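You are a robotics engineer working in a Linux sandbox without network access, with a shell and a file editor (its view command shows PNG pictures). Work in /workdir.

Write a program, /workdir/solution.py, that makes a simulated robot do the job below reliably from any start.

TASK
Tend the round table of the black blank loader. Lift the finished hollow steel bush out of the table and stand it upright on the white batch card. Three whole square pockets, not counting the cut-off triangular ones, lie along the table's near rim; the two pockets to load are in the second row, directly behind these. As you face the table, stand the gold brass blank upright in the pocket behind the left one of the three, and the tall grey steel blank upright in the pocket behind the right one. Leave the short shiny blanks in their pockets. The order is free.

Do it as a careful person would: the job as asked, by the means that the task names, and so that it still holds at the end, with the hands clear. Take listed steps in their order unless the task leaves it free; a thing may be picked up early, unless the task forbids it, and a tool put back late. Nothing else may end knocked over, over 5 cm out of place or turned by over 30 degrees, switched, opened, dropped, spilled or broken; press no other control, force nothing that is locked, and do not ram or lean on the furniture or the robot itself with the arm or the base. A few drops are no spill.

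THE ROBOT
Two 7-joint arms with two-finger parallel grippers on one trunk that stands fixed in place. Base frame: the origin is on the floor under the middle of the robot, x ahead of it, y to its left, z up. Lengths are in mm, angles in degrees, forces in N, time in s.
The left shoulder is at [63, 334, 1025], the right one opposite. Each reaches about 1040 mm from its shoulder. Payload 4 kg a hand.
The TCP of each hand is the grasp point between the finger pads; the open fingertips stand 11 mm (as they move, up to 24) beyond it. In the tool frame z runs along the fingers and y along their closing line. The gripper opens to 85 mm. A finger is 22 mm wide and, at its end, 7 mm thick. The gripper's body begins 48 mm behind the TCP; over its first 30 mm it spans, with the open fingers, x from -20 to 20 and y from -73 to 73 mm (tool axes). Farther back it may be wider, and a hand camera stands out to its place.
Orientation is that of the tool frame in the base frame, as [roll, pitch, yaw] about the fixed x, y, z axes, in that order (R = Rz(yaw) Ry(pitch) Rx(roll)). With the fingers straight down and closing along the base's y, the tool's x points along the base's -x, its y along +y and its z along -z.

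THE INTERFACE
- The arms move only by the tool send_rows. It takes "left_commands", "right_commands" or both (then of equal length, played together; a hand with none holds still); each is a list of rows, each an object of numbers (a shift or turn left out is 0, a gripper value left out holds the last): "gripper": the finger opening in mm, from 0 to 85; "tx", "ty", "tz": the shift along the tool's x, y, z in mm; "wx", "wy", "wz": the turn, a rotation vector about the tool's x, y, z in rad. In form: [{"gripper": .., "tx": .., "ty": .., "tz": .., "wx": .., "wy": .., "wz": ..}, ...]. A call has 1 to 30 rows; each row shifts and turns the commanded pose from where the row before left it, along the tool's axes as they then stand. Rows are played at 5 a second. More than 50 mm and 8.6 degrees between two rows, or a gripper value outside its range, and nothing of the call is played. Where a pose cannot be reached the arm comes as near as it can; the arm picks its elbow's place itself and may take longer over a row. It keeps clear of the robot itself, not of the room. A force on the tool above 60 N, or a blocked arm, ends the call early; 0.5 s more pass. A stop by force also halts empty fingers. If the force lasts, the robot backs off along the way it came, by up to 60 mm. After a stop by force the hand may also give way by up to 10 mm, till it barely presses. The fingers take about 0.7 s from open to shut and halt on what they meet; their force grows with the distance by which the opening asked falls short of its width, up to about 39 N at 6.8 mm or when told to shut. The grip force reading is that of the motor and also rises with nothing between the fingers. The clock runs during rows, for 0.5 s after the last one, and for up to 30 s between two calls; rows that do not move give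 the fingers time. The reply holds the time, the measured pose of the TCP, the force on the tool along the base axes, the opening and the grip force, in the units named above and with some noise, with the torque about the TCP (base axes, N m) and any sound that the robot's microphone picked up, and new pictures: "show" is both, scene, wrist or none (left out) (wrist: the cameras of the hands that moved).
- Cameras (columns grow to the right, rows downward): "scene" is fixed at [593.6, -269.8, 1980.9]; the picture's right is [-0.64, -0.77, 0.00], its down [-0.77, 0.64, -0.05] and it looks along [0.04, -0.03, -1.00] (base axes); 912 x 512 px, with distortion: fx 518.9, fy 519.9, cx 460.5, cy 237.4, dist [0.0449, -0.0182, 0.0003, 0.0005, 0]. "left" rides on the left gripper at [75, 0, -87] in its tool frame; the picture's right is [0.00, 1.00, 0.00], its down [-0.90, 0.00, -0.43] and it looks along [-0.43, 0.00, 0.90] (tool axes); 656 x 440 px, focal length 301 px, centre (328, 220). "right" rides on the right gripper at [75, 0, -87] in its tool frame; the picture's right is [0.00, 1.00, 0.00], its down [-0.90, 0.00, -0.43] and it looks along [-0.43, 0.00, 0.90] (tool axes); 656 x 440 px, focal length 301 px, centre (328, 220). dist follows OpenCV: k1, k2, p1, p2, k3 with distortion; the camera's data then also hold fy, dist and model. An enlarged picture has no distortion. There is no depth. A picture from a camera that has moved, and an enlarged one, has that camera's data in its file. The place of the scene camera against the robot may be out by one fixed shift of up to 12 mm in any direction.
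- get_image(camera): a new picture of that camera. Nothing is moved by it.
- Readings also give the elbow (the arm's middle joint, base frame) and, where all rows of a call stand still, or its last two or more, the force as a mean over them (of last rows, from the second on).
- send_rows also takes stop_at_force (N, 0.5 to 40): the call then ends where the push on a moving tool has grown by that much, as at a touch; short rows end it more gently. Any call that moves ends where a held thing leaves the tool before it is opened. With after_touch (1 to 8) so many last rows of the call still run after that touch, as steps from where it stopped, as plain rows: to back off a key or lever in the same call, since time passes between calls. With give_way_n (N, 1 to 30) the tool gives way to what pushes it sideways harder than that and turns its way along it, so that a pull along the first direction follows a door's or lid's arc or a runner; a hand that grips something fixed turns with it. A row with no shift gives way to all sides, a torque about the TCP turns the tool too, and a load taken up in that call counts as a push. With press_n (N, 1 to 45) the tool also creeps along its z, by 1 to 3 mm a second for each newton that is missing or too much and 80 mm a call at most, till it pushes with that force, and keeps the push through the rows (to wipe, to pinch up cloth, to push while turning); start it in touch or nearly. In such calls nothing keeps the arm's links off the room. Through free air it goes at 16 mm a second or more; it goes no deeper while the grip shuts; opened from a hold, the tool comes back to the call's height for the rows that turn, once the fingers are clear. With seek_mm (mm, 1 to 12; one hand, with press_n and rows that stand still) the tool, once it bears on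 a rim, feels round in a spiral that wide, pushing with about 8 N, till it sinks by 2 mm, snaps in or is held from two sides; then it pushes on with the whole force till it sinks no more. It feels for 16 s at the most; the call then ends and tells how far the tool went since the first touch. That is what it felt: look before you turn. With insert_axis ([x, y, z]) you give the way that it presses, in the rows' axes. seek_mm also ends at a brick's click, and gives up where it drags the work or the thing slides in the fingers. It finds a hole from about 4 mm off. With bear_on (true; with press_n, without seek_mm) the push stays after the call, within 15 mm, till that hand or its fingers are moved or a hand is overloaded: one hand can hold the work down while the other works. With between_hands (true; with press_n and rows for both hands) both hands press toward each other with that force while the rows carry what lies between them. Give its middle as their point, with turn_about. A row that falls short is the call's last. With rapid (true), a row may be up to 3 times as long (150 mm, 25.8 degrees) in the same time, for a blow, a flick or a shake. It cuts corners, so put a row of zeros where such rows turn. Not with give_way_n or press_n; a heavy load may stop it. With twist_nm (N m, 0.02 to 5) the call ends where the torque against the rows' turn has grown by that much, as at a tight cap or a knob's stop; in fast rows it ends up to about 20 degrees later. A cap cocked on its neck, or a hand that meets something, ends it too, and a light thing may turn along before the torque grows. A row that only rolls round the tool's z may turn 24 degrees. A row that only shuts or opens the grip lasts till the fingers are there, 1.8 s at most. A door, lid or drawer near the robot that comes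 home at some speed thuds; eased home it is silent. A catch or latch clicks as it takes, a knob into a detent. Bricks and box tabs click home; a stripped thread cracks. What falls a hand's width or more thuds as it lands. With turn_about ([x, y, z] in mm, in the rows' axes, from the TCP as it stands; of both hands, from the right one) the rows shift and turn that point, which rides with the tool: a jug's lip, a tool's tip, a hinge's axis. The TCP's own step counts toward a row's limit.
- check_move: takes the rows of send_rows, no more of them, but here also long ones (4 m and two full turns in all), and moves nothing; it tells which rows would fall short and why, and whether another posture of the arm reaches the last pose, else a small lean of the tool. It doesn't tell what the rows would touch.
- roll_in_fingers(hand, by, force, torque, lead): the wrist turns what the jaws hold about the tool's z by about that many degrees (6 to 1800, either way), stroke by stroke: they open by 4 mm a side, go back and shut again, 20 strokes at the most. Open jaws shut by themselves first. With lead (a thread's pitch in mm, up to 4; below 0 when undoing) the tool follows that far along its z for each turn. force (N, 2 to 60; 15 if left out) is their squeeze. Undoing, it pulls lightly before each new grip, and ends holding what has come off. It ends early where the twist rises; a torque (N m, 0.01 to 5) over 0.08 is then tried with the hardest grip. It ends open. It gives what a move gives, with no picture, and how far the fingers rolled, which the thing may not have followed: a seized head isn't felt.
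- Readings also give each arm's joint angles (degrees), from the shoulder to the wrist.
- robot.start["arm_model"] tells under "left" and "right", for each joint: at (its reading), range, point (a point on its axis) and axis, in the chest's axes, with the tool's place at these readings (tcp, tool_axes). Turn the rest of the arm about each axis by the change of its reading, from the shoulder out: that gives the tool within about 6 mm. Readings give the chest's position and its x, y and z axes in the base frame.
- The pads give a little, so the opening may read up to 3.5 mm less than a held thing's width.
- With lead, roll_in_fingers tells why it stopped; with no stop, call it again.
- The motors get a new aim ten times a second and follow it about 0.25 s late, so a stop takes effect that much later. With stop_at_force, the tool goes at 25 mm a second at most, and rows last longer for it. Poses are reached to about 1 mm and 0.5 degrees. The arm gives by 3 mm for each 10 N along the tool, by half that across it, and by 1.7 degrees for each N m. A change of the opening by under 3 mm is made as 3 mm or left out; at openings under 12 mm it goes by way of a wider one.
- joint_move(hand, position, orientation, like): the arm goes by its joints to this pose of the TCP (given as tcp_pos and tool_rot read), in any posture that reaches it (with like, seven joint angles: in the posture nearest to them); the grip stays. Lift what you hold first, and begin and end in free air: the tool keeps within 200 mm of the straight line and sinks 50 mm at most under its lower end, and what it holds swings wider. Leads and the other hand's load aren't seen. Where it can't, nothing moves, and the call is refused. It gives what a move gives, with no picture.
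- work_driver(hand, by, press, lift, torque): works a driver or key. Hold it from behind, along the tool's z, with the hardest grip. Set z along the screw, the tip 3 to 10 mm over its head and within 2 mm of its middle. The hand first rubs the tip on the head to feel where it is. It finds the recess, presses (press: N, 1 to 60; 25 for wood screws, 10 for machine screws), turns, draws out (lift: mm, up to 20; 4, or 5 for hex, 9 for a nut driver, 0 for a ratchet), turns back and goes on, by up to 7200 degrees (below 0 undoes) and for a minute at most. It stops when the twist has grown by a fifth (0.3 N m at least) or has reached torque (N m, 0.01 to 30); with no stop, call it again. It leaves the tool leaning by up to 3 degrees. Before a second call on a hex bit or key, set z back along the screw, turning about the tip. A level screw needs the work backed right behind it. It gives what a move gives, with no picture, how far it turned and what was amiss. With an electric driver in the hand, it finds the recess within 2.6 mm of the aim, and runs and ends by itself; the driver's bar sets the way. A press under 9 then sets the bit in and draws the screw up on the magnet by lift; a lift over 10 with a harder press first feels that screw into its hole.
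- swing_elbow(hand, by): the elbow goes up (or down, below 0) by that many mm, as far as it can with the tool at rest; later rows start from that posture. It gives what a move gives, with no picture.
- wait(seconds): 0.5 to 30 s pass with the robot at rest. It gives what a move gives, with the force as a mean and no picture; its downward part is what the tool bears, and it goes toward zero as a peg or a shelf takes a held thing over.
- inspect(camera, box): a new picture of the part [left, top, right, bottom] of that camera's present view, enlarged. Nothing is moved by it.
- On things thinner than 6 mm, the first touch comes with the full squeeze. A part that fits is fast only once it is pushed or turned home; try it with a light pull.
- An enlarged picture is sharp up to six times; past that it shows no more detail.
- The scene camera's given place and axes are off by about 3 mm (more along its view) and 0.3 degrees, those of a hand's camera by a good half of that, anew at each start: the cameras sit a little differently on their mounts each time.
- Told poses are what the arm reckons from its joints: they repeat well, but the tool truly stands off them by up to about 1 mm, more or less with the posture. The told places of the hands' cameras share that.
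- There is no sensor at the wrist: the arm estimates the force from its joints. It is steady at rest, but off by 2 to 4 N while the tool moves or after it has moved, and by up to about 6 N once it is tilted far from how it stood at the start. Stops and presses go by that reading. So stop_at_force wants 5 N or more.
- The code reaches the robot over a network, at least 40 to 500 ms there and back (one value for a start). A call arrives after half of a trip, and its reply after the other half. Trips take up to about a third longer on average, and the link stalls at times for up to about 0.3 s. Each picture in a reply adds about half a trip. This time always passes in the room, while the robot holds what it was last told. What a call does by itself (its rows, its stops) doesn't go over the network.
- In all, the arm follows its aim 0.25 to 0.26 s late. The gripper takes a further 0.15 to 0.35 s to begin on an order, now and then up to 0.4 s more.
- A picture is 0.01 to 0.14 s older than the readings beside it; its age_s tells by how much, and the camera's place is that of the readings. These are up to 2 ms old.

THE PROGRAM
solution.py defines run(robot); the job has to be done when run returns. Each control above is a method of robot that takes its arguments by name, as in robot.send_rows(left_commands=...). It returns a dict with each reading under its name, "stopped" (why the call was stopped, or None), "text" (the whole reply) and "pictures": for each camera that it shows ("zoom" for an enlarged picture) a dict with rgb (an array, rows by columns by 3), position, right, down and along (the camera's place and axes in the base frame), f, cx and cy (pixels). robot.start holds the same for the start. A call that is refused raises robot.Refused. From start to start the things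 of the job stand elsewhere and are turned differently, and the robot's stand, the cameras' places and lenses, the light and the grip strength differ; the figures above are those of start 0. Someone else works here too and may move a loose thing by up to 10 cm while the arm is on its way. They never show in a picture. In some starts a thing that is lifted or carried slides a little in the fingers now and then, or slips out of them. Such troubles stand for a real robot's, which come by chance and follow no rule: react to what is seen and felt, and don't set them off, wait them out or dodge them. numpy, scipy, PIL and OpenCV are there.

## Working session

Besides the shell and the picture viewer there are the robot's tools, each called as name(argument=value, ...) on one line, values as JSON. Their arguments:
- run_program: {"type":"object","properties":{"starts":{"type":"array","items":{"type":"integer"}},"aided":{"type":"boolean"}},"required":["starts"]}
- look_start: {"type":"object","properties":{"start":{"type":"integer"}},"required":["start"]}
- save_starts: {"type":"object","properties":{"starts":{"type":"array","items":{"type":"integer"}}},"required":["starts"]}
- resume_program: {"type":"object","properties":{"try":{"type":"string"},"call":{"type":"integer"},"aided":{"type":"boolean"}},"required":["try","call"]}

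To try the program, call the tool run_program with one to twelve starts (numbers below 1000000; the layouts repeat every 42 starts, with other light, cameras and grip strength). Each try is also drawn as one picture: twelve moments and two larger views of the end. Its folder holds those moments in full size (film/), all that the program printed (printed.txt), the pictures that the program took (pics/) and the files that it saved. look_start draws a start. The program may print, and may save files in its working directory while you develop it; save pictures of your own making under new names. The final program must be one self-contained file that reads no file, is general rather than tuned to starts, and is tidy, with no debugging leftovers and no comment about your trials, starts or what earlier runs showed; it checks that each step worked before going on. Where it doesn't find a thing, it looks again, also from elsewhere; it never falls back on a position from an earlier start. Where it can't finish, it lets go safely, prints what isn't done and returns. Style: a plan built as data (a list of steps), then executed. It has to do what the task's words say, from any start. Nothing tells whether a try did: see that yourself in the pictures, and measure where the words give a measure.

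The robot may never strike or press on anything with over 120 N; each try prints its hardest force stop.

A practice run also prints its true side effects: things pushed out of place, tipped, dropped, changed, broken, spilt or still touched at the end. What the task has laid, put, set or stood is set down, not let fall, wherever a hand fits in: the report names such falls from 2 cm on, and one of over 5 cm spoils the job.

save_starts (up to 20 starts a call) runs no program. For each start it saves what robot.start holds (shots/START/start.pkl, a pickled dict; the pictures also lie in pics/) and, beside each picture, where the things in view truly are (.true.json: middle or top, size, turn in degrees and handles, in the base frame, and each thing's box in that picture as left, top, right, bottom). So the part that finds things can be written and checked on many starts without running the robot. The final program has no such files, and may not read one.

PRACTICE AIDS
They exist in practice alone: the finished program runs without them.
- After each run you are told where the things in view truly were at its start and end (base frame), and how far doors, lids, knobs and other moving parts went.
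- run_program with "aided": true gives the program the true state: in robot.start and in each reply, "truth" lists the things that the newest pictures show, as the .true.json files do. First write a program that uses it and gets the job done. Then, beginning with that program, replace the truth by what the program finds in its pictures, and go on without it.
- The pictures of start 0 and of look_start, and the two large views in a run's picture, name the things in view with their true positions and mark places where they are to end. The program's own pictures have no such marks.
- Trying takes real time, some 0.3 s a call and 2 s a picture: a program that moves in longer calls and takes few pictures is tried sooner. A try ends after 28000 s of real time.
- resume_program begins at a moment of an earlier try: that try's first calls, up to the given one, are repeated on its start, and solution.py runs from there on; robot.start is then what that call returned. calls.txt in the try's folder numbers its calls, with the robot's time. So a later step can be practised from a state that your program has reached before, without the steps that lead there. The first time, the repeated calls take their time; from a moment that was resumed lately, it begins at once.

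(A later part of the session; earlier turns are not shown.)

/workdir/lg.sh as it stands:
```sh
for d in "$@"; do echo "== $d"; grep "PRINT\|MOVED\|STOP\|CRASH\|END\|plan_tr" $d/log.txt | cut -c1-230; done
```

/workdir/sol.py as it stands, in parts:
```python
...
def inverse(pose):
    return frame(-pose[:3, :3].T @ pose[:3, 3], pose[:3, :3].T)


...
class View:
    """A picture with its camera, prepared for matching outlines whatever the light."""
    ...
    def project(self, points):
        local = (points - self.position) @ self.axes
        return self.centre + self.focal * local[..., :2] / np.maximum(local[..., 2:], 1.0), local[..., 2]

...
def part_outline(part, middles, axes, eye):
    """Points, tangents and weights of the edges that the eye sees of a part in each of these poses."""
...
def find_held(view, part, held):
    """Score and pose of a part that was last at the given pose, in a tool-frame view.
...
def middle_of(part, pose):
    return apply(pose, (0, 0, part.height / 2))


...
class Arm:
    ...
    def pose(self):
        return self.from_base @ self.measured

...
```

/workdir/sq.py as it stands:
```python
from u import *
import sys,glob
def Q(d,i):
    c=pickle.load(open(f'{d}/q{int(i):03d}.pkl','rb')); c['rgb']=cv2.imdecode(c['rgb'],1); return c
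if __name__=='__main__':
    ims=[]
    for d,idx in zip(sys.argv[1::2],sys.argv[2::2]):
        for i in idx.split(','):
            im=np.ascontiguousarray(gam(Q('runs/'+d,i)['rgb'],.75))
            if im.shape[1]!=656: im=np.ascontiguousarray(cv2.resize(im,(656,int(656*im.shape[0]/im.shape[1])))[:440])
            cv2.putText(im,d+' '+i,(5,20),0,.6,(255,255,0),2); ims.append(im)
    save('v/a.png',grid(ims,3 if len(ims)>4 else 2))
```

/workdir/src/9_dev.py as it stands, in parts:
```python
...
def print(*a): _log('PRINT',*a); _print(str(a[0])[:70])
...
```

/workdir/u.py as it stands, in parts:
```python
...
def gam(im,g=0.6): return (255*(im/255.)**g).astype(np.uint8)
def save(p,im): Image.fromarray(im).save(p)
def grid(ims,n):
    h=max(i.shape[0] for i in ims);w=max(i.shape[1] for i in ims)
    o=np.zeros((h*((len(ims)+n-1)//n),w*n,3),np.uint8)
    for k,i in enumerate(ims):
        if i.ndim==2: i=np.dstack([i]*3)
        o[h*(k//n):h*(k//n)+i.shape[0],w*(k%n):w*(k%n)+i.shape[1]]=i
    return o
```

run_program(starts=[0,1,2,4,5,6,8,11], aided=true)

```text
start 0: the program ran to its end; ended at 240 s after 181 calls; force stops 0; side effects: none; picture: runs/007_start0/film.png
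truly, at the start (base frame, mm): turned bush middle [739.0, -265.0, 932.0], turned 0.0 degrees; batch card middle [570.0, 37.0, 821.0], turned 90.0 degrees; steel blank middle [576.0, 154.0, 850.0], turned 87.0 degrees; second loading pocket top [757.0, -452.0, 916.0], turned -180.0 degrees; brass blank middle [573.0, 232.0, 860.0], turned -13.0 degrees; first loading pocket top [757.0, -268.0, 916.0], turned -180.0 degrees
truly, at the end (base frame, mm): turned bush middle [568.0, 32.0, 842.0], turned 45.0 degrees; batch card middle [570.0, 37.0, 821.0], turned 90.0 degrees; steel blank middle [749.0, -453.0, 945.0], turned 34.0 degrees; second loading pocket top [757.0, -452.0, 916.0], turned -180.0 degrees; brass blank middle [745.0, -268.0, 954.0], turned -49.0 degrees; first loading pocket top [757.0, -268.0, 916.0], turned -180.0 degrees

start 1: the program ran to its end; ended at 284 s after 195 calls; force stops 0; side effects: none; picture: runs/007_start1/film.png
truly, at the start (base frame, mm): turned bush middle [739.0, -265.0, 932.0], turned 0.0 degrees; batch card middle [570.0, 55.0, 821.0], turned 90.0 degrees; steel blank middle [590.0, 197.0, 850.0], turned 26.0 degrees; second loading pocket top [757.0, -452.0, 916.0], turned -180.0 degrees; brass blank middle [571.0, 322.0, 860.0], turned 77.0 degrees; first loading pocket top [757.0, -268.0, 916.0], turned -180.0 degrees
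truly, at the end (base frame, mm): turned bush middle [557.0, 53.0, 842.0], turned 32.0 degrees; batch card middle [570.0, 55.0, 821.0], turned 90.0 degrees; steel blank middle [749.0, -450.0, 945.0], turned -33.0 degrees; second loading pocket top [757.0, -452.0, 916.0], turned -180.0 degrees; brass blank middle [746.0, -267.0, 955.0], turned 39.0 degrees; first loading pocket top [757.0, -268.0, 916.0], turned -180.0 degrees

start 2: the program ran to its end; ended at 336 s after 259 calls; force stops 0; side effects: none; picture: runs/007_start2/film.png
truly, at the start (base frame, mm): turned bush middle [739.0, -265.0, 932.0], turned 0.0 degrees; batch card middle [570.0, 51.0, 821.0], turned 90.0 degrees; steel blank middle [577.0, 146.0, 850.0], turned 126.0 degrees; second loading pocket top [757.0, -452.0, 916.0], turned -180.0 degrees; brass blank middle [568.0, 267.0, 860.0], turned -140.0 degrees; first loading pocket top [757.0, -268.0, 916.0], turned -180.0 degrees
truly, at the end (base frame, mm): turned bush middle [566.0, 46.0, 842.0], turned 34.0 degrees; batch card middle [577.0, 48.0, 821.0], turned 94.0 degrees; steel blank middle [750.0, -450.0, 946.0], turned 94.0 degrees; second loading pocket top [757.0, -452.0, 916.0], turned -180.0 degrees; brass blank middle [747.0, -266.0, 955.0], turned -174.0 degrees; first loading pocket top [757.0, -268.0, 916.0], turned -180.0 degrees
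bush to the ledge: the bush slipped out of the fingers

start 4: the program ran to its end; ended at 469 s after 423 calls; force stops 0; side effects: none; picture: runs/007_start4/film.png
truly, at the start (base frame, mm): turned bush middle [739.0, -265.0, 932.0], turned 0.0 degrees; batch card middle [573.0, 130.0, 821.0], turned 75.0 degrees; steel blank middle [563.0, 311.0, 850.0], turned -36.0 degrees; second loading pocket top [757.0, -452.0, 916.0], turned -180.0 degrees; brass blank middle [580.0, 406.0, 860.0], turned 85.0 degrees; first loading pocket top [757.0, -268.0, 916.0], turned -180.0 degrees
truly, at the end (base frame, mm): turned bush middle [572.0, 133.0, 842.0], turned -35.0 degrees; batch card middle [573.0, 130.0, 821.0], turned 75.0 degrees; steel blank middle [748.0, -449.0, 945.0], turned -86.0 degrees; second loading pocket top [757.0, -452.0, 916.0], turned -180.0 degrees; brass blank middle [546.0, -178.0, 835.0], turned 70.0 degrees; first loading pocket top [757.0, -268.0, 916.0], turned -180.0 degrees
brass blank to the left pocket: the brass blank is not where it was
brass blank to the left pocket: the brass blank was not found
bush to the card: the bush did not get to its place
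Not done: the brass blank is not in the left pocket.

start 5: the program ran to its end; ended at 460 s after 293 calls; force stops 0; side effects: none; picture: runs/007_start5/film.png
truly, at the start (base frame, mm): turned bush middle [739.0, -215.0, 932.0], turned 0.0 degrees; batch card middle [570.0, 95.0, 821.0], turned 90.0 degrees; steel blank middle [558.0, 193.0, 850.0], turned 71.0 degrees; second loading pocket top [757.0, -402.0, 916.0], turned -180.0 degrees; brass blank middle [539.0, 355.0, 860.0], turned -112.0 degrees; first loading pocket top [757.0, -218.0, 916.0], turned -180.0 degrees
truly, at the end (base frame, mm): turned bush middle [562.0, 93.0, 842.0], turned 25.0 degrees; batch card middle [570.0, 95.0, 821.0], turned 90.0 degrees; steel blank middle [750.0, -400.0, 945.0], turned 37.0 degrees; second loading pocket top [757.0, -402.0, 916.0], turned -180.0 degrees; brass blank middle [747.0, -216.0, 955.0], turned -134.0 degrees; first loading pocket top [757.0, -218.0, 916.0], turned -180.0 degrees
brass blank to the left pocket: there is no clear way on with the bras
brass blank to the left pocket: there is no clear way on with the bras
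bush to the card: the bush is not where it was

start 6: the program ran to its end; ended at 277 s after 164 calls; force stops 0; side effects: none; picture: runs/007_start6/film.png
truly, at the start (base frame, mm): turned bush middle [739.0, -315.0, 932.0], turned 0.0 degrees; batch card middle [625.0, 76.0, 821.0], turned 173.0 degrees; steel blank middle [551.0, 286.0, 850.0], turned -9.0 degrees; second loading pocket top [757.0, -502.0, 916.0], turned -180.0 degrees; brass blank middle [555.0, 356.0, 860.0], turned 24.0 degrees; first loading pocket top [757.0, -318.0, 916.0], turned -180.0 degrees
truly, at the end (base frame, mm): turned bush middle [553.0, -360.0, 840.0], turned -6.0 degrees; batch card middle [625.0, 76.0, 821.0], turned 173.0 degrees; steel blank middle [750.0, -503.0, 945.0], turned -75.0 degrees; brass blank middle [555.0, 356.0, 860.0], turned 24.0 degrees; first loading pocket top [757.0, -318.0, 916.0], turned -180.0 degrees
bush to the ledge: the bush slipped out of the fingers
bush to the ledge: the bush slipped out of the fingers
bush to the ledge: no hand has a clear way with the bush
bush to the ledge: no hand has a clear way with the bush
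bush to the ledge: no hand has a clear way with the bush
bush to the ledge: no hand has a clear way with the bush
bush to the ledge: no hand has a clear way with the bush
bush to the ledge: no hand has a clear way with the bush
bush to the ledge: no hand has a clear way with the bush
bush to the ledge: no hand has a clear way with the bush
brass blank to the left pocket: the right arm did not get where it was
brass blank to the left pocket: the right arm did not get where it was
brass blank to the left pocket: the right arm did not get where it was
brass blank to the left pocket: the right arm did not get where it was
brass blank to the left pocket: the right arm did not get where it was
brass blank to the left pocket: the right arm did not get where it was
brass blank to the left pocket: the right arm did not get where it was
brass blank to the left pocket: the right arm did not get where it was
brass blank to the left pocket: the right arm did not get where it was
brass blank to the left pocket: the right arm did not get where it was
bush to the card: no hand has a clear way with the bush
bush to the card: no hand has a clear way with the bush
bush to the card: no hand has a clear way with the bush
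bush to the card: no hand has a clear way with the bush
bush to the card: no hand has a clear way with the bush
bush to the card: no hand has a clear way with the bush
bush to the card: no hand has a clear way with the bush
bush to the card: no hand has a clear way with the bush
bush to the card: no hand has a clear way with the bush
bush to the card: no hand has a clear way with the bush
Not done: the brass blank is not in the left pocket.
Not done: the bush is not in the card.

start 8: the program ran to its end; ended at 355 s after 274 calls; force stops 0; side effects: none; picture: runs/007_start8/film.png
truly, at the start (base frame, mm): turned bush middle [739.0, -265.0, 932.0], turned 0.0 degrees; batch card middle [566.0, 167.0, 821.0], turned -14.0 degrees; steel blank middle [570.0, 253.0, 850.0], turned 0.0 degrees; second loading pocket top [757.0, -452.0, 916.0], turned -180.0 degrees; brass blank middle [561.0, 329.0, 860.0], turned 142.0 degrees; first loading pocket top [757.0, -268.0, 916.0], turned -180.0 degrees
truly, at the end (base frame, mm): turned bush middle [552.0, -403.0, 840.0], turned -13.0 degrees; batch card middle [566.0, 167.0, 821.0], turned -14.0 degrees; steel blank middle [751.0, -449.0, 946.0], turned -56.0 degrees; brass blank middle [556.0, -149.0, 835.0], turned 76.0 degrees; first loading pocket top [757.0, -268.0, 916.0], turned -180.0 degrees; short steel blank middle [922.0, -84.0, 976.0], turned -180.0 degrees
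bush to the ledge: the bush slipped out of the fingers
brass blank to the left pocket: there is no clear way on with the bras
brass blank to the left pocket: there is no clear way on with the bras
brass blank to the left pocket: the right arm did not get where it was
brass blank to the left pocket: the right arm did not get where it was
brass blank to the left pocket: the right arm did not get where it was
brass blank to the left pocket: the right arm did not get where it was
brass blank to the left pocket: the right arm did not get where it was
brass blank to the left pocket: the right arm did not get where it was
bush to the card: the right arm did not get where it was sent
bush to the card: the right arm did not get where it was sent
bush to the card: the right arm did not get where it was sent
bush to the card: the right arm did not get where it was sent
bush to the card: the right arm did not get where it was sent
bush to the card: the right arm did not get where it was sent
bush to the card: the right arm did not get where it was sent
bush to the card: the right arm did not get where it was sent
bush to the card: the right arm did not get where it was sent
bush to the card: the right arm did not get where it was sent
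Not done: the brass blank is not in the left pocket.
Not done: the bush is not in the card.

start 11: the program ran to its end; ended at 336 s after 236 calls; force stops 0; side effects: none; picture: runs/007_start11/film.png
truly, at the start (base frame, mm): turned bush middle [789.0, -215.0, 932.0], turned 0.0 degrees; batch card middle [672.0, 185.0, 821.0], turned 105.0 degrees; steel blank middle [630.0, 347.0, 850.0], turned 43.0 degrees; second loading pocket top [807.0, -402.0, 916.0], turned -180.0 degrees; brass blank middle [620.0, 430.0, 860.0], turned 0.0 degrees; first loading pocket top [807.0, -218.0, 916.0], turned -180.0 degrees
truly, at the end (base frame, mm): turned bush middle [600.0, -356.0, 840.0], turned -24.0 degrees; batch card middle [672.0, 185.0, 821.0], turned 105.0 degrees; steel blank middle [798.0, -400.0, 945.0], turned -26.0 degrees; second loading pocket top [807.0, -402.0, 916.0], turned -180.0 degrees; brass blank middle [793.0, -216.0, 954.0], turned -55.0 degrees; first loading pocket top [807.0, -218.0, 916.0], turned -180.0 degrees
```

```bash
cd /workdir; sh lg.sh runs/007_start{0,2,4,5,11} | cut -c1-210
```

```text
== runs/007_start0
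  35.7     plan_transfer pic 3 right [-181.8  514.6  -96. ]->[  0. -92.   0.] cost 11.4 lean 56 tcp [-6.   0.  43.5] (0.3s)
  71.5 #42 r send 9 [-210.4  201.7  -27.9] az -15 ln 57 g 39.6 F [ 1.7 -0.6 -3.9] q [ -97  -54 -118  126  -13  -12  -50] el [ 29 346 242] HELDERR [-2.1 -0.   1.5] tilt 0/0 STOP  the force on the tool changed by
  77.5     plan_transfer pic 18 right [-203.7  198.9  -96. ]->[  0. -92.   0.] cost 12.6 lean 56 tcp [-6.   0.  43.5] (0.2s)
 107.9 #73 r send 11 [-17.6 -88.7  45.2] az -31 ln 69 g 39.6 F [ 0.3 -0.2 -3.3] q [-155  -46 -142  108  -30  -29  -18] el [269 149 289] HELDERR [-1.8 -0.8  0.3] tilt 15/15 STOP : the force on the tool changed b
 111.7     plan_transfer pic 33 right [-13.9  94.3  -3.7]->[-203.  -50.  -96.] cost 13.4 lean 56 tcp [-6.   0.  43.5] (0.2s)
 144.2 #103 r send 6 [-207.2  -45.5  -53. ] az -45 ln 56 g 31.7 F [-0.3 -0.7 -2. ] q [-116  -78  -96  128 -118   27   41] el [169 379  83] HELDERR [-2.7 -0.1  0.5] tilt 0/0 STOP  the force on the tool changed b
 148.4     plan_transfer pic 47 right [-185.   592.1  -96. ]->[ 0. 92.  0.] cost 6.9 lean 56 tcp [-6.   0.  43.5] (0.3s)
 195.1 #148 r send 2 [-18.6  93.3  42.9] az -9 ln 71 g 29.5 F [ 0.3 -1.3 -4.4] q [-122  -94  -77  113 -145   56   56] el [216 363 -33] HELDERR [-3.3  0.3  4.9] tilt 16/15 STOP  the force on the tool changed by 
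 199.4     plan_transfer pic 69 right [-204.4  -49.7  -96. ]->[-189.5  394.   -94. ] cost 10.7 lean 56 tcp [-6.   0.  30.5] (0.2s)
 226.4 #175 r send 5 [-195.6  392.2  -62. ] az 15 ln 56 g 31.7 F [-0.2 -2.  -0.1] q [ -87  -93  -84  116 -130   55   50] el [-31 422 -28] HELDERR [-1.9 -0.4 -0.5] tilt 2/0 STOP  the force on the tool changed by
 240.1 END steel blank [ -0.2 -93.   30.1] 15
 240.1 END brass blank [-1.8 92.  39.8] 15
 240.1 END bush [-2. -5. 21.] 0
== runs/007_start2
  31.8     plan_transfer pic 3 right [-182.7  503.7  -96. ]->[  0. -92.   0.] cost 11.4 lean 56 tcp [-6.   0.  43.5] (0.3s)
  67.6 #42 r send 9 [-212.3  519.3  -30.6] az 30 ln 57 g 39.9 F [ 1.8  0.6 -5.1] q [-104  -50 -142  106    3  -21  -36] el [ 63 319 270] HELDERR [-1.5  1.6  0.6] tilt 0/0 STOP  the force on the tool changed by 
  71.7     plan_transfer pic 18 right [-203.6  524.6  -96. ]->[  0. -92.   0.] cost 11.4 lean 56 tcp [-6.   0.  43.5] (0.3s)
  84.1 MOVED batch card [-187.  411.  -95.] [-181.  409.  -87.] 8 94.0
  86.7 MOVED batch card [-181.  409.  -87.] [-180.  408.  -95.] 0 94.0
  96.5 #67 r send 2 [-208.4  522.2  -23.3] az 25 ln 46 g 39.5 F [-1.5 -0.5 -4.5] q [-109  -45 -149   96    6    2  -37] el [ 83 292 295] HELDERR [-5.3  0.8  3.1] tilt 7/0 STOP  the force on the tool changed by 
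 101.4     plan_transfer pic 30 right [-211.5  522.3  -96. ]->[  0. -92.   0.] cost 11.4 lean 56 tcp [-6.   0.  43.5] (0.3s)
 142.4 #108 r send 10 [-15.4 -89.2  42.3] az -31 ln 68 g 39.5 F [-0.8  0.1 -5.4] q [-146  -52 -128  107  -13  -23  -42] el [271 203 253] HELDERR [-0.1  1.5 -0.7] tilt 15/15 STOP : the force on the tool changed 
 147.0     plan_transfer pic 50 right [-12.6  95.1  -3.4]->[-203.  -50.  -96.] cost 13.5 lean 56 tcp [-6.   0.  43.5] (0.2s)
 164.0 #126 r send 2 [-23.8  94.3  65.3] az -18 ln 70 g 0.0 F [ 0.8 -0.9 -1.3] q [-126  -52 -122  109  -17  -21  -38] el [184 284 254] HELDERR [  1.2  -0.4 -25.3] tilt 15/15 STOP  the held thing left the tool; 
 167.9 PRINT bush to the ledge: the bush slipped out of the fingers
 178.0     plan_transfer pic 59 right [-12.7  96.5  -3.4]->[-203.  -50.  -96.] cost 13.6 lean 56 tcp [-6.   0.  43.5] (0.2s)
 213.3 #158 r send 6 [-207.4  -46.   -53. ] az -45 ln 56 g 31.5 F [-1.4 -0.1  1.4] q [-127  -54 -124  129  -33  -16  -34] el [193 287 244] HELDERR [-2.   1.1  0.5] tilt 0/0 STOP  the force on the tool changed b
 217.3     plan_transfer pic 73 right [-191.4  625.4  -96. ]->[ 0. 92.  0.] cost 6.9 lean 56 tcp [-6.   0.  43.5] (0.3s)
 242.3 #179 r send 9 [-206.8  497.5  -53.7] az 30 ln 56 g 29.7 F [-0.5  0.8 -5. ] q [-117  -47 -159  109  -13  -26  -11] el [125 286 285] HELDERR [ 0.5  1.5 -2.1] tilt 0/0 STOP  the force on the tool changed by
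 247.0     plan_transfer pic 83 right [-201.8  500.5  -96. ]->[ 0. 92.  0.] cost 7.2 lean 56 tcp [-6.   0.  43.5] (0.3s)
 284.6 #216 r send 10 [-16.9  93.4  40.8] az -13 ln 71 g 29.7 F [-1.  -1.8 -5.2] q [-139  -47 -141  112  -21  -34  -22] el [225 219 283] HELDERR [-0.9  1.7  0.1] tilt 15/15 STOP : the force on the tool changed 
 288.6     plan_transfer pic 101 right [-201.9  -49.5  -96. ]->[-182.4  408.2  -94. ] cost 11.1 lean 56 tcp [-6.   0.  30.5] (0.2s)
 324.4 #253 r send 2 [-190.4  405.7  -59.6] az 20 ln 47 g 31.5 F [-2.5  0.6  0.1] q [-122  -42 -156  111  -12  -14  -14] el [134 255 310] HELDERR [-5.4  0.7  5.9] tilt 9/1 STOP  the force on the tool changed by
 335.9 END steel blank [  1.  -90.   30.8] 15
 335.9 END brass blank [ 0.4 94.  40.3] 15
 335.9 END bush [-11.  -2.  21.] 0
== runs/007_start4
  36.7     plan_transfer pic 3 right [-196.2  667.7  -96. ]->[  0. -92.   0.] cost 11.2 lean 56 tcp [-6.   0.  43.5] (0.4s)
  77.0     plan_transfer pic 18 right [-216.2  666.7  -96. ]->[  0. -92.   0.] cost 11.2 lean 56 tcp [-6.   0.  43.5] (0.4s)
 117.6 #87 r send 2 [-211.5  251.2  -51.5] az -5 ln 56 g 39.5 F [-3.6  2.9 -2.5] q [  47   40    0  127  120   50 -167] el [192 198 320] HELDERR [-1.8 -0.2  2.3] tilt 0/0 STOP  the force on the tool changed by 
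 121.2     plan_transfer pic 40 right [-205.2  252.   -96. ]->[  0. -92.   0.] cost 12.7 lean 56 tcp [-6.   0.  43.5] (0.3s)
 149.6 #116 r send 11 [-16.8 -87.6  39.7] az -31 ln 69 g 39.5 F [-4.9  2.2 -4. ] q [  -2   42   -9  109  131   50 -161] el [279 -12 314] HELDERR [-0.1 -0.2  1. ] tilt 15/15 STOP : the force on the tool changed 
 153.5     plan_transfer pic 54 right [-13.6  93.1  -3.6]->[-203.  -50.  -96.] cost 13.7 lean 56 tcp [-6.   0.  43.5] (0.2s)
 182.3 #146 r send 6 [-207.3  -46.2  -52.5] az -45 ln 56 g 31.5 F [-3.6  3.4 -1.1] q [   9   42  -14  129  108   61 -165] el [275  40 316] HELDERR [-0.7  0.4  0. ] tilt 0/0 STOP  the force on the tool changed b
 186.2     plan_transfer pic 68 right [-179.3  763.2  -96. ]->[ 0. 92.  0.] cost 8.8 lean 56 tcp [-6.   0.  43.5] (0.3s)
 236.3 #194 r send 2 [-220.5  181.3  -39.8] az -20 ln 24 g 29.5 F [-1.6  0.4 -3.8] q [   1   36  -41  109   65   48 -102] el [242   0 344] HELDERR [-18.2   0.1  15.3] tilt 32/0 STOP  the force on the tool chang
 240.1 PRINT brass blank to the left pocket: the brass blank is not where it was
 285.6 PRINT brass blank to the left pocket: the brass blank was not found
 285.6     plan_transfer pic 98 right [-203.1  -48.7  -96. ]->[-188.   489.2  -94. ] cost 17.4 lean 56 tcp [-6.   0.  30.5] (0.3s)
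 413.2 PRINT bush to the card: the bush did not get to its place
 415.7 #391 r send 11 [-205.   280.8  -65.3] az 5 ln 56 g 31.5 F [-4.6  2.8 -1.7] q [ 175  -90   93  130  -37 -114   69] el [420 -19   7] HELDERR [ 0.  -0.  -0.2] tilt 0/0 STOP  the force on the tool changed by
 416.9 #392 r send 8 [-206.   280.7  -65.4] az 5 ln 56 g 31.5 F [-5.9  3.  -1. ] q [ 176  -90   94  131  -37 -114   69] el [420 -18   5] HELDERR [-0.   0.1 -0.1] tilt 0/0 STOP  the force on the tool changed by 
 423.6     plan_transfer pic 183 right [-197.8  283.1  -96. ]->[-188.   489.2  -94. ] cost 3.3 lean 56 tcp [-6.   0.  30.5] (0.2s)
 452.7 #417 r send 5 [-193.   486.9  -63.4] az 25 ln 56 g 31.5 F [-4.2  1.8  0.5] q [ 65  48  19 108 -31 -27   0] el [139 288 277] HELDERR [ 0.3 -0.4 -0.1] tilt 0/0 STOP  the force on the tool changed by as muc
 468.7 PRINT Not done: the brass blank is not in the left pocket.
 468.7 END steel blank [ -1.2 -89.   30.3] 15
 468.7 END brass blank [-224.8  182.   -23.6] 90
 468.7 END bush [-1.  3. 21.] 0
== runs/007_start5
  37.6     plan_transfer pic 3 right [-200.   499.5  -96. ]->[  0. -92.   0.] cost 10.5 lean 56 tcp [-6.   0.  43.5] (0.3s)
  93.5 #52 r send 2 [-213.5   52.7  -46.3] az -15 ln 34 g 39.7 F [-0.2  1.1  0.8] q [-137  -30 -144  124  -15    1  -16] el [145 163 361] HELDERR [-10.1   0.4  10.5] tilt 22/0 STOP  the force on the tool change
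  98.1     plan_transfer pic 23 right [-235.4   64.3  -96. ]->[  0. -92.   0.] cost 12.6 lean 56 tcp [-6.   0.  43.5] (0.2s)
 140.1 #85 r send 2 [-16.8 -89.2  40.7] az -22 ln 70 g 39.7 F [0.3 2.2 2. ] q [-153  -46 -144  112  -17  -35  -24] el [262 156 292] HELDERR [ 0.8 -1.4  2.6] tilt 15/15 STOP  the force on the tool changed by as 
 144.6     plan_transfer pic 39 right [-13.7  94.2  -3.7]->[-203.  -50.  -96.] cost 12.7 lean 56 tcp [-6.   0.  43.5] (0.2s)
 187.0 #117 r send 6 [-206.3  -47.6  -52.3] az -40 ln 56 g 31.6 F [1.1 3.6 1.7] q [-126  -49 -135  129  -55  -22  -10] el [176 269 275] HELDERR [-0.3 -0.5  0.6] tilt 0/0 STOP  the force on the tool changed by a
 191.9     plan_transfer pic 54 right [-218.9  660.6  -96. ]->[ 0. 92.  0.] cost 5.9 lean 56 tcp [-6.   0.  43.5] (0.3s)
 208.5 PRINT brass blank to the left pocket: there is no clear way on with the brass blank
 212.2 #132 r send 17 [-223.1  657.3  -52.1] az 35 ln 56 g 29.6 F [-1.4  0.2 -1.7] q [ -98  -66 -135   72  -76    6   30] el [ 36 388 167] HELDERR [-20.3  -1.1  11.4] tilt 0/33 STOP  the force on the tool chang
 213.7 #133 r send 11 [-223.9  657.5  -52.2] az 35 ln 56 g 29.6 F [-1.6  0.2 -1.6] q [ -98  -66 -135   72  -76    6   30] el [ 36 387 168] HELDERR [-19.8  -1.8  11.2] tilt 0/33 STOP  the force on the tool chang
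 233.9     plan_transfer pic 61 right [-218.6  658.1  -96. ]->[ 0. 92.  0.] cost 5.9 lean 56 tcp [-6.   0.  43.5] (0.3s)
 263.6 PRINT brass blank to the left pocket: there is no clear way on with the brass blank
 267.8 #160 r send 30 [-230.1  646.8    3.5] az 43 ln 66 g 0.0 F [-1.9  1.8 -1.7] q [  54   54  -13   85  139   33 -138] el [206 271 250] HELDERR [-23.8  -9.7  13.3] tilt 0/25 STOP : the held thing left the too
 269.4 #161 r send 25 [-230.2  647.9    3.7] az 43 ln 66 g 0.0 F [-1.8  1.1 -1.2] q [  53   54  -14   85  139   34 -139] el [209 271 248] HELDERR [-25.1 -10.6  13.5] tilt 0/26 STOP  the force on the tool change
 286.6     plan_transfer pic 70 right [-208.   649.8  -96. ]->[ 0. 92.  0.] cost 5.9 lean 56 tcp [-6.   0.  43.5] (0.3s)
 324.9     plan_transfer pic 81 right [-204.3  650.8  -96. ]->[ 0. 92.  0.] cost 5.9 lean 56 tcp [-6.   0.  43.5] (0.3s)
 385.5 #241 r send 10 [-17.1  91.9  41.9] az -0 ln 71 g 29.6 F [-1.5  3.1 -1.9] q [-136  -50 -133  114    3  -42  -37] el [221 241 268] HELDERR [-0.9 -0.8  1.4] tilt 15/15 STOP : the force on the tool changed b
 390.0     plan_transfer pic 105 right [-201.5  -48.   -96. ]->[-189.9  400.8  -94. ] cost 9.7 lean 56 tcp [-6.   0.  30.5] (0.2s)
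 393.6 MOVED turned bush [-203.  -47.  -76.] [-213.    9.  -76.] 0 -32.0
 393.6 MOVED turned bush [-213.    9.  -76.] [-215.   16.  -76.] 0 -29.0
 395.8 PRINT bush to the card: the bush is not where it was
 399.9     plan_transfer pic 107 right [-214.7   15.   -96. ]->[-189.9  400.8  -94. ] cost 8.8 lean 56 tcp [-6.   0.  30.5] (0.2s)
 459.5 END steel blank [  0.7 -90.   29.8] 15
 459.5 END brass blank [ 0.4 94.  40.3] 15
 459.5 END bush [-8. -2. 21.] 0
== runs/007_start11
  38.4     plan_transfer pic 3 right [-178.7  655.4  -96. ]->[  0. -92.   0.] cost 7.9 lean 56 tcp [-6.   0.  43.5] (0.3s)
 100.7 #56 r send 11 [-17.7 -88.7  40.7] az -26 ln 70 g 39.5 F [-0.6 -1.4 -2.1] q [-143  -57 -125  100  -12  -20  -46] el [275 231 223] HELDERR [-1.1 -0.2 -1.2] tilt 16/15 STOP : the force on the tool changed b
 105.0     plan_transfer pic 25 right [-12.4  94.6  -3.3]->[-203.  -50.  -96.] cost 8.4 lean 56 tcp [-6.   0.  43.5] (0.2s)
 147.0 #92 r send 6 [-207.9  -47.9  -49. ] az -25 ln 45 g 31.5 F [ 0.4 -1.   1.4] q [-142  -40 -137  124    4  -14  -41] el [205 184 320] HELDERR [-4.4 -0.1  2.2] tilt 11/0 STOP  the force on the tool changed b
 152.2     plan_transfer pic 42 right [-187.9  738.9  -96. ]->[ 0. 92.  0.] cost 10.1 lean 63 tcp [-6.   0.  41.7] (0.1s)
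 170.7 #107 r send 2 [-198.1  727.3  -50.5] az 50 ln 62 g 29.6 F [ 1.8 -3.8 -5. ] q [-122  -69 -168   54   27   -4  -39] el [194 345 150] HELDERR [-2.  -0.1  1.3] tilt 1/1 STOP  the arm was blocked; the command
 175.6 #111 r send 2 [-201.7  721.2  -48.7] az 50 ln 61 g 29.6 F [ 1.2 -2.4 -3.8] q [-122  -68 -169   55   28   -3  -38] el [194 341 159] HELDERR [ 2.  -0.5 -4.4] tilt 2/1 STOP  the arm was blocked; the command
 190.4 #123 r send 9 [-205.   722.1  -55. ] az 50 ln 62 g 29.6 F [ 3.3 -2.3 -1.4] q [-121  -68 -166   56   25   -7  -38] el [186 349 153] HELDERR [ 1.1  0.  -3.9] tilt 1/1 STOP  the force on the tool changed by
 195.5     plan_transfer pic 57 right [-201.9  727.4  -96. ]->[ 0. 92.  0.] cost 7.8 lean 63 tcp [-6.   0.  41.7] (0.3s)
 249.1 #169 r send 9 [-208.1  100.9  -55.9] az -15 ln 63 g 29.6 F [ 0.8 -1.5 -3.3] q [-112  -59 -128  127  -21  -30  -42] el [124 346 211] HELDERR [ 1.1 -0.7 -5.1] tilt 0/0 STOP  the force on the tool changed b
 254.4     plan_transfer pic 80 right [-199.7  100.   -96. ]->[ 0. 92.  0.] cost 3.7 lean 56 tcp [-6.   0.  43.5] (0.2s)
 295.9 #206 r send 9 [-208.6  101.1  -52.7] az -10 ln 56 g 29.6 F [ 0.2 -1.   0. ] q [-120  -50 -132  128   -9  -29  -39] el [149 291 268] HELDERR [ 0.4  0.5 -2.5] tilt 0/0 STOP  the force on the tool changed b
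 300.2     plan_transfer pic 98 right [-201.4  101.2  -96. ]->[ 0. 92.  0.] cost 3.7 lean 56 tcp [-6.   0.  43.5] (0.1s)
 325.1 #230 r send 10 [-16.6  92.   41.5] az 0 ln 71 g 29.6 F [ 0.8 -2.3 -3.7] q [-139  -53 -133  104    8  -36  -43] el [244 238 250] HELDERR [-1.4 -0.1 -0.3] tilt 15/15 STOP : the force on the tool changed by
 335.7 END steel blank [ -1.2 -90.   30.3] 15
 335.7 END brass blank [-3.7 94.  40.3] 15
 335.7 END bush [ -72. -541.   19.] 0
```

```bash
cd /workdir && for s in 0 1 2 4 5 6 8 11; do echo == $s; grep -B1 find_held runs/007_start$s/log.txt | python -c "
import sys,re
prev=''
for l in sys.stdin:
    if 'find_held' in l:
        m=re.search(r'd \[(.*)\] ang (\S+)',l); d=[float(x) for x in m.group(1).split()]
        if (max(map(abs,d))>2.5 or float(m.group(2))>3): print(l.strip()[:80],'|',prev[prev.find('HELDERR'):].strip()[:50])
    else: prev=l
" | head -14; done
```

```text
== 0
65.0     find_held pic 14 0.92 d [  0.7   0.  -26.2] ang 0.5 (0.3s) | HELDERR [ -1.6   0.3 -24.8] tilt 0/0
86.8     find_held pic 23 0.96 d [-0.1  0.  -4.4] ang 0.2 (0.3s) | HELDERR [-2.   0.  -3.3] tilt 0/0
163.9     find_held pic 53 0.63 d [ 1.3  0.  -4.6] ang 0.7 (0.4s) | HELDERR [-2.6 -0.1  0.1] tilt 0/0
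165.6     find_held pic 54 0.83 d [-1.6  0.   2.8] ang 0.0 (0.4s) | HELDERR [-3.9 -0.8  4.9] tilt 1/0
186.2     find_held pic 64 0.70 d [ 0.6  0.  -4.6] ang 0.0 (0.4s) | HELDERR [-3.1 -0.2 -0.1] tilt 16/15
== 1
179.4     find_held pic 52 0.81 d [12.   0.  -0.3] ang 18.5 (0.4s) | HELDERR [-1.5 -0.1  1.1] tilt 0/0
244.7     find_held pic 76 0.67 d [10.9  0.  -8.7] ang 22.0 (0.4s) | HELDERR [-0.2 -0.4 -0.3] tilt 0/0
247.4     find_held pic 77 0.98 d [-0.3  0.   4.8] ang 0.0 (0.5s) | HELDERR [-7.4  0.4 12.2] tilt 0/22
258.1     find_held pic 81 0.69 d [ 0.3  0.  -2.9] ang 0.2 (0.4s) | HELDERR [-6.9  0.1  7.3] tilt 22/0
264.9     find_held pic 84 0.83 d [0.2 0.  2.8] ang 0.0 (0.4s) | HELDERR [-7.  0. 10.] tilt 22/0
== 2
55.8     find_held pic 11 0.78 d [  3.    0.  -22.6] ang 0.7 (0.4s) | HELDERR [  1.5   1.8 -22.2] tilt 0/0
84.1     find_held pic 24 0.91 d [  5.7   0.  -25.5] ang 10.0 (0.3s) | HELDERR [ -0.6   1.1 -23.8] tilt 2/0
86.7     find_held pic 25 0.78 d [ 0.6  0.  -3.1] ang 0.0 (0.3s) | HELDERR [-4.2  1.3  0.5] tilt 8/0
162.6     find_held pic 56 0.55 d [-15.3   0.   -0.1] ang 0.0 (0.5s) | HELDERR [-14.4  -0.7 -26.6] tilt 15/15
235.6     find_held pic 79 0.94 d [-1.3  0.   3.3] ang 0.8 (0.4s) | HELDERR [-1.6  1.7  1.8] tilt 0/0
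309.3     find_held pic 110 0.91 d [ 0.2  0.  -2.9] ang 0.0 (0.4s) | HELDERR [-0.9  1.4 -0.6] tilt 0/0
314.8     find_held pic 113 0.72 d [ 4.4  0.  -2.1] ang 10.0 (0.4s) | HELDERR [-2.   1.7  2.6] tilt 0/0
== 4
56.7     find_held pic 8 0.81 d [ 7.9  0.  -6.4] ang 10.5 (0.3s) | HELDERR [ 1.4 -0.5 -1.6] tilt 0/0
59.2     find_held pic 9 0.78 d [ 1.1  0.  -2.6] ang 0.2 (0.3s) | HELDERR [-6.  -0.3  5.4] tilt 10/0
62.5     find_held pic 11 0.69 d [ 0.3  0.  -3.2] ang 0.0 (0.3s) | HELDERR [-6.5  0.2  8.4] tilt 11/0
64.0     find_held pic 12 0.84 d [-0.2  0.   4.3] ang 0.0 (0.3s) | HELDERR [-7.1 -0.1 11.8] tilt 11/0
69.5     find_held pic 15 0.88 d [-0.4  0.  -2.7] ang 0.0 (0.4s) | HELDERR [-7.  -0.3  5. ] tilt 11/0
86.7     find_held pic 23 0.86 d [ 2.4  0.  -2.6] ang 0.0 (0.3s) | HELDERR [ 0.9  0.  -1.3] tilt 0/0
97.4     find_held pic 30 0.66 d [ 9.1 -0.  -8. ] ang 15.5 (0.4s) | HELDERR [-1.9  0.5  1.9] tilt 0/0
99.8     find_held pic 31 0.81 d [7.6 0.  4.9] ang 15.7 (0.4s) | HELDERR [-7.5  0.2 11.9] tilt 15/0
102.0     find_held pic 32 0.91 d [-12.4   0.    8.3] ang 31.2 (0.4s) | HELDERR [-12.8  -0.1  10.8] tilt 32/0
209.8     find_held pic 78 0.74 d [ 0.4  0.  -3.5] ang 1.0 (0.4s) | HELDERR [-0.1  0.3 -2.7] tilt 0/0
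217.7     find_held pic 82 0.81 d [22.5  0.  -3.7] ang 30.5 (0.4s) | HELDERR [-0.2  0.3 -1.4] tilt 1/0
220.1     find_held pic 83 0.90 d [-19.3   0.   11.8] ang 31.2 (0.4s) | HELDERR [-18.2   0.1  13.6] tilt 3/31
226.3     find_held pic 86 0.84 d [22.7  0.   0.3] ang 31.5 (0.4s) | HELDERR [-0.1 -0.2  1.9] tilt 0/0
232.8     find_held pic 88 0.84 d [-1.6  0.  -5.4] ang 0.0 (0.5s) | HELDERR [-19.9   0.    9.8] tilt 32/0
== 5
76.0     find_held pic 15 0.69 d [13.1  0.  -5.9] ang 22.0 (0.3s) | HELDERR [-0.8 -0.3 -0.7] tilt 0/0
164.3     find_held pic 45 0.91 d [ 1.2  0.  -3.2] ang 0.0 (0.5s) | HELDERR [-0.6 -1.2  0.3] tilt 15/15
208.5     find_held pic 59 0.66 d [21.6  0.   0.9] ang 32.5 (0.4s) | HELDERR [-1.3 -0.7 -0.4] tilt 0/0
258.1     find_held pic 66 0.79 d [  9.8   0.  -28.4] ang 9.5 (0.4s) | HELDERR [  6.6  -0.7 -24.5] tilt 10/0
260.6     find_held pic 67 0.84 d [ 26.9   0.  -36.6] ang 25.0 (0.4s) | HELDERR [ -1.5  -4.6 -24.2] tilt 6/0
263.6     find_held pic 68 0.94 d [0.3 0.  3.9] ang 0.0 (0.4s) | HELDERR [-18.9  -4.6  23.2] tilt 8/25
307.1     find_held pic 75 0.88 d [  2.9   0.  -28.5] ang 0.2 (0.4s) | HELDERR [  1.2   0.5 -26.6] tilt 0/0
364.1     find_held pic 96 0.90 d [ 0.4  0.  -2.6] ang 0.2 (0.4s) | HELDERR [-0.3 -0.8 -0.7] tilt 15/15
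371.2     find_held pic 99 0.72 d [14.2  0.  -4.7] ang 16.0 (0.4s) | HELDERR [-0.2 -1.   1.7] tilt 15/15
376.2     find_held pic 101 0.90 d [-11.4   0.    8.6] ang 16.0 (0.4s) | HELDERR [-12.3  -0.5  10.7] tilt 1/15
423.9     find_held pic 115 0.97 d [ 1.1  0.  -2.8] ang 0.0 (0.4s) | HELDERR [-0.8 -0.6  0.1] tilt 0/0
428.4     find_held pic 117 0.92 d [ 7.7  0.  -2.6] ang 19.5 (0.4s) | HELDERR [-1.5 -0.3  2.9] tilt 1/0
435.5     find_held pic 120 0.73 d [-1.2  0.  -3.5] ang 0.2 (0.4s) | HELDERR [-6.5  0.3  5.6] tilt 19/0
437.6     find_held pic 121 0.98 d [0.5 0.  3.7] ang 0.5 (0.4s) | HELDERR [-6.   0.   9.4] tilt 19/0
== 6
57.5     find_held pic 8 0.78 d [10.4  0.   0. ] ang 23.0 (0.4s) | HELDERR [ 1.3 -0.2  1.3] tilt 0/0
67.9     find_held pic 12 0.78 d [-0.1  0.   4.2] ang 0.0 (0.3s) | HELDERR [-8.7  0.2  5. ] tilt 23/0
169.7     find_held pic 48 0.97 d [-5.5  0.  -2.4] ang 0.0 (0.4s) | HELDERR [-3.  -0.4 -3.5] tilt 15/15
177.5     find_held pic 51 0.97 d [-0.1  0.  -2.8] ang 0.0 (0.5s) | HELDERR [ 2.5 -0.4 -0.6] tilt 15/15
== 8
51.4     find_held pic 8 0.93 d [ 0.4  0.  -3.6] ang 0.5 (0.3s) | HELDERR [-2.8  0.9 -2.4] tilt 0/0
64.4     find_held pic 15 0.84 d [ 5.6  0.  -5.6] ang 10.2 (0.3s) | HELDERR [-3.6  0.5 -0.2] tilt 1/0
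98.2     find_held pic 29 0.96 d [-0.4  0.  -4.5] ang 0.0 (0.4s) | HELDERR [-2.7  0.2 -2.6] tilt 15/15
140.8     find_held pic 44 0.92 d [ 0.2  0.  -3.7] ang 0.2 (0.4s) | HELDERR [-2.7  0.1 -1.4] tilt 15/15
152.9     find_held pic 50 0.85 d [ -2.6   0.  -13.1] ang 0.0 (0.5s) | HELDERR [ -5.   -0.7 -12.2] tilt 0/0
185.6     find_held pic 62 0.79 d [  4.3   0.  -27.2] ang 0.2 (0.4s) | HELDERR [  1.    0.7 -25. ] tilt 0/0
208.4     find_held pic 72 0.78 d [ 0.2  0.  -3.2] ang 0.0 (0.4s) | HELDERR [-2.1  1.1 -0.4] tilt 0/0
212.5     find_held pic 74 0.88 d [ 18.7   0.  -26.1] ang 27.0 (0.4s) | HELDERR [ -3.1   0.8 -22.9] tilt 0/0
257.5     find_held pic 82 0.72 d [23.2  0.  -3.1] ang 31.2 (0.4s) | HELDERR [-2.   0.9  0.1] tilt 0/0
260.0     find_held pic 83 0.97 d [0.4 0.  6.3] ang 0.0 (0.4s) | HELDERR [-19.9   0.3  15. ] tilt 3/31
262.6     find_held pic 84 0.95 d [-19.1   0.    6. ] ang 31.2 (0.4s) | HELDERR [-19.9   0.2   9.3] tilt 5/31
270.2     find_held pic 87 0.75 d [23.   0.   0.2] ang 33.2 (0.4s) | HELDERR [-3.   0.4  2.1] tilt 0/0
278.9     find_held pic 90 0.88 d [0.4 0.  5.9] ang 0.0 (0.4s) | HELDERR [-21.1   0.8  15.8] tilt 33/0
300.2     find_held pic 97 0.86 d [ 1.9  0.  -4.3] ang 0.5 (0.4s) | HELDERR [-1.1 -1.  -1.9] tilt 90/90
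== 11
62.9     find_held pic 9 0.90 d [-1.2  0.   3.4] ang 0.8 (0.4s) | HELDERR [-0.7 -0.4 -0.2] tilt 0/0
135.2     find_held pic 36 0.85 d [ 5.4  0.  -4.2] ang 11.0 (0.5s) | HELDERR [-1.1  0.1  0.2] tilt 0/0
139.5     find_held pic 38 0.96 d [-0.6  0.   3.3] ang 0.0 (0.5s) | HELDERR [-5.3 -0.3  5.8] tilt 11/0
147.0     find_held pic 41 0.77 d [ 0.4  0.  -3.2] ang 0.0 (0.4s) | HELDERR [-4.4 -0.1  2.2] tilt 11/0 STOP  the force
170.7     find_held pic 48 0.79 d [-2.6  0.  -0.7] ang 0.5 (0.5s) | HELDERR [-2.  -0.1  1.3] tilt 1/1 STOP  the arm wa
172.9     find_held pic 49 0.87 d [-1.  -0.   5.6] ang 1.7 (0.4s) | HELDERR [1.  0.2 1.4] tilt 1/1
175.6     find_held pic 50 0.71 d [ 0.6  0.  -6.3] ang 0.0 (0.4s) | HELDERR [ 2.  -0.5 -4.4] tilt 2/1 STOP  the arm wa
177.6     find_held pic 51 0.52 d [6.4 0.  5.7] ang 0.5 (0.4s) | HELDERR [1.3 0.2 2.4] tilt 2/1
179.5     find_held pic 52 0.86 d [-4.9  0.  10.4] ang 0.0 (0.4s) | HELDERR [-5.3  0.3 -3.8] tilt 1/0
182.3     find_held pic 53 0.82 d [ -1.6   0.  -10.2] ang 0.5 (0.4s) | HELDERR [  0.2   0.1 -13.9] tilt 1/1
204.8     find_held pic 62 0.48 d [-0.   0.  -3.4] ang 0.0 (0.4s) | HELDERR [-3.2  0.   1.5] tilt 0/0
212.6     find_held pic 65 0.63 d [0. 0. 3.] ang 0.2 (0.4s) | HELDERR [-3.   0.2  5.4] tilt 0/0
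230.9     find_held pic 71 0.84 d [-3.4  0.   3.9] ang 0.2 (0.4s) | HELDERR [-3.   0.   2.1] tilt 15/15
235.0     find_held pic 73 0.61 d [-1.1  0.   3.1] ang 0.2 (0.4s) | HELDERR [ 0.9  0.1 -2.2] tilt 14/15
```

```bash
cd /workdir && cat > th.py <<'E'
from sq import *
import sol as S
PT={p.name:p for p in (S.STEEL,S.BRASS,S.BUSH)}
def draw(im,v,P,pose,col,k=3,o=(0,0)):
    pts,tan,w=S.part_outline(P,S.middle_of(P,pose)[None],pose[None,:3,2],v.position)
    for p,ww in zip(v.project(pts[0])[0],w[0]):
        if ww>0: cv2.circle(im,(int((p[0]+.5-o[0])*k),int((p[1]+.5-o[1])*k)),2,col,-1)
if __name__=='__main__':
    ims=[]
    for d,idx in zip(sys.argv[1::2],sys.argv[2::2]):
        for i in idx.split(','):
            c=Q('runs/'+d,i); v=S.View(c,S.inverse(c['tool'])); n,h,e=c['hold']; P=PT[n]
            im=np.ascontiguousarray(cv2.resize(gam(c['rgb'],.5)[150:370,215:435],None,fx=3,fy=3,interpolation=cv2.INTER_CUBIC))
            draw(im,v,P,e@h,(0,255,0),3,(215,150)); draw(im,v,P,S.find_held(v,P,e@h)[1],(255,0,0),3,(215,150)); ims.append(im)
    save('v/a.png',grid(ims,3))
E
python th.py 007_start4 8,30,82 007_start5 59,117 007_start11 52
```

```text
(no output)
```

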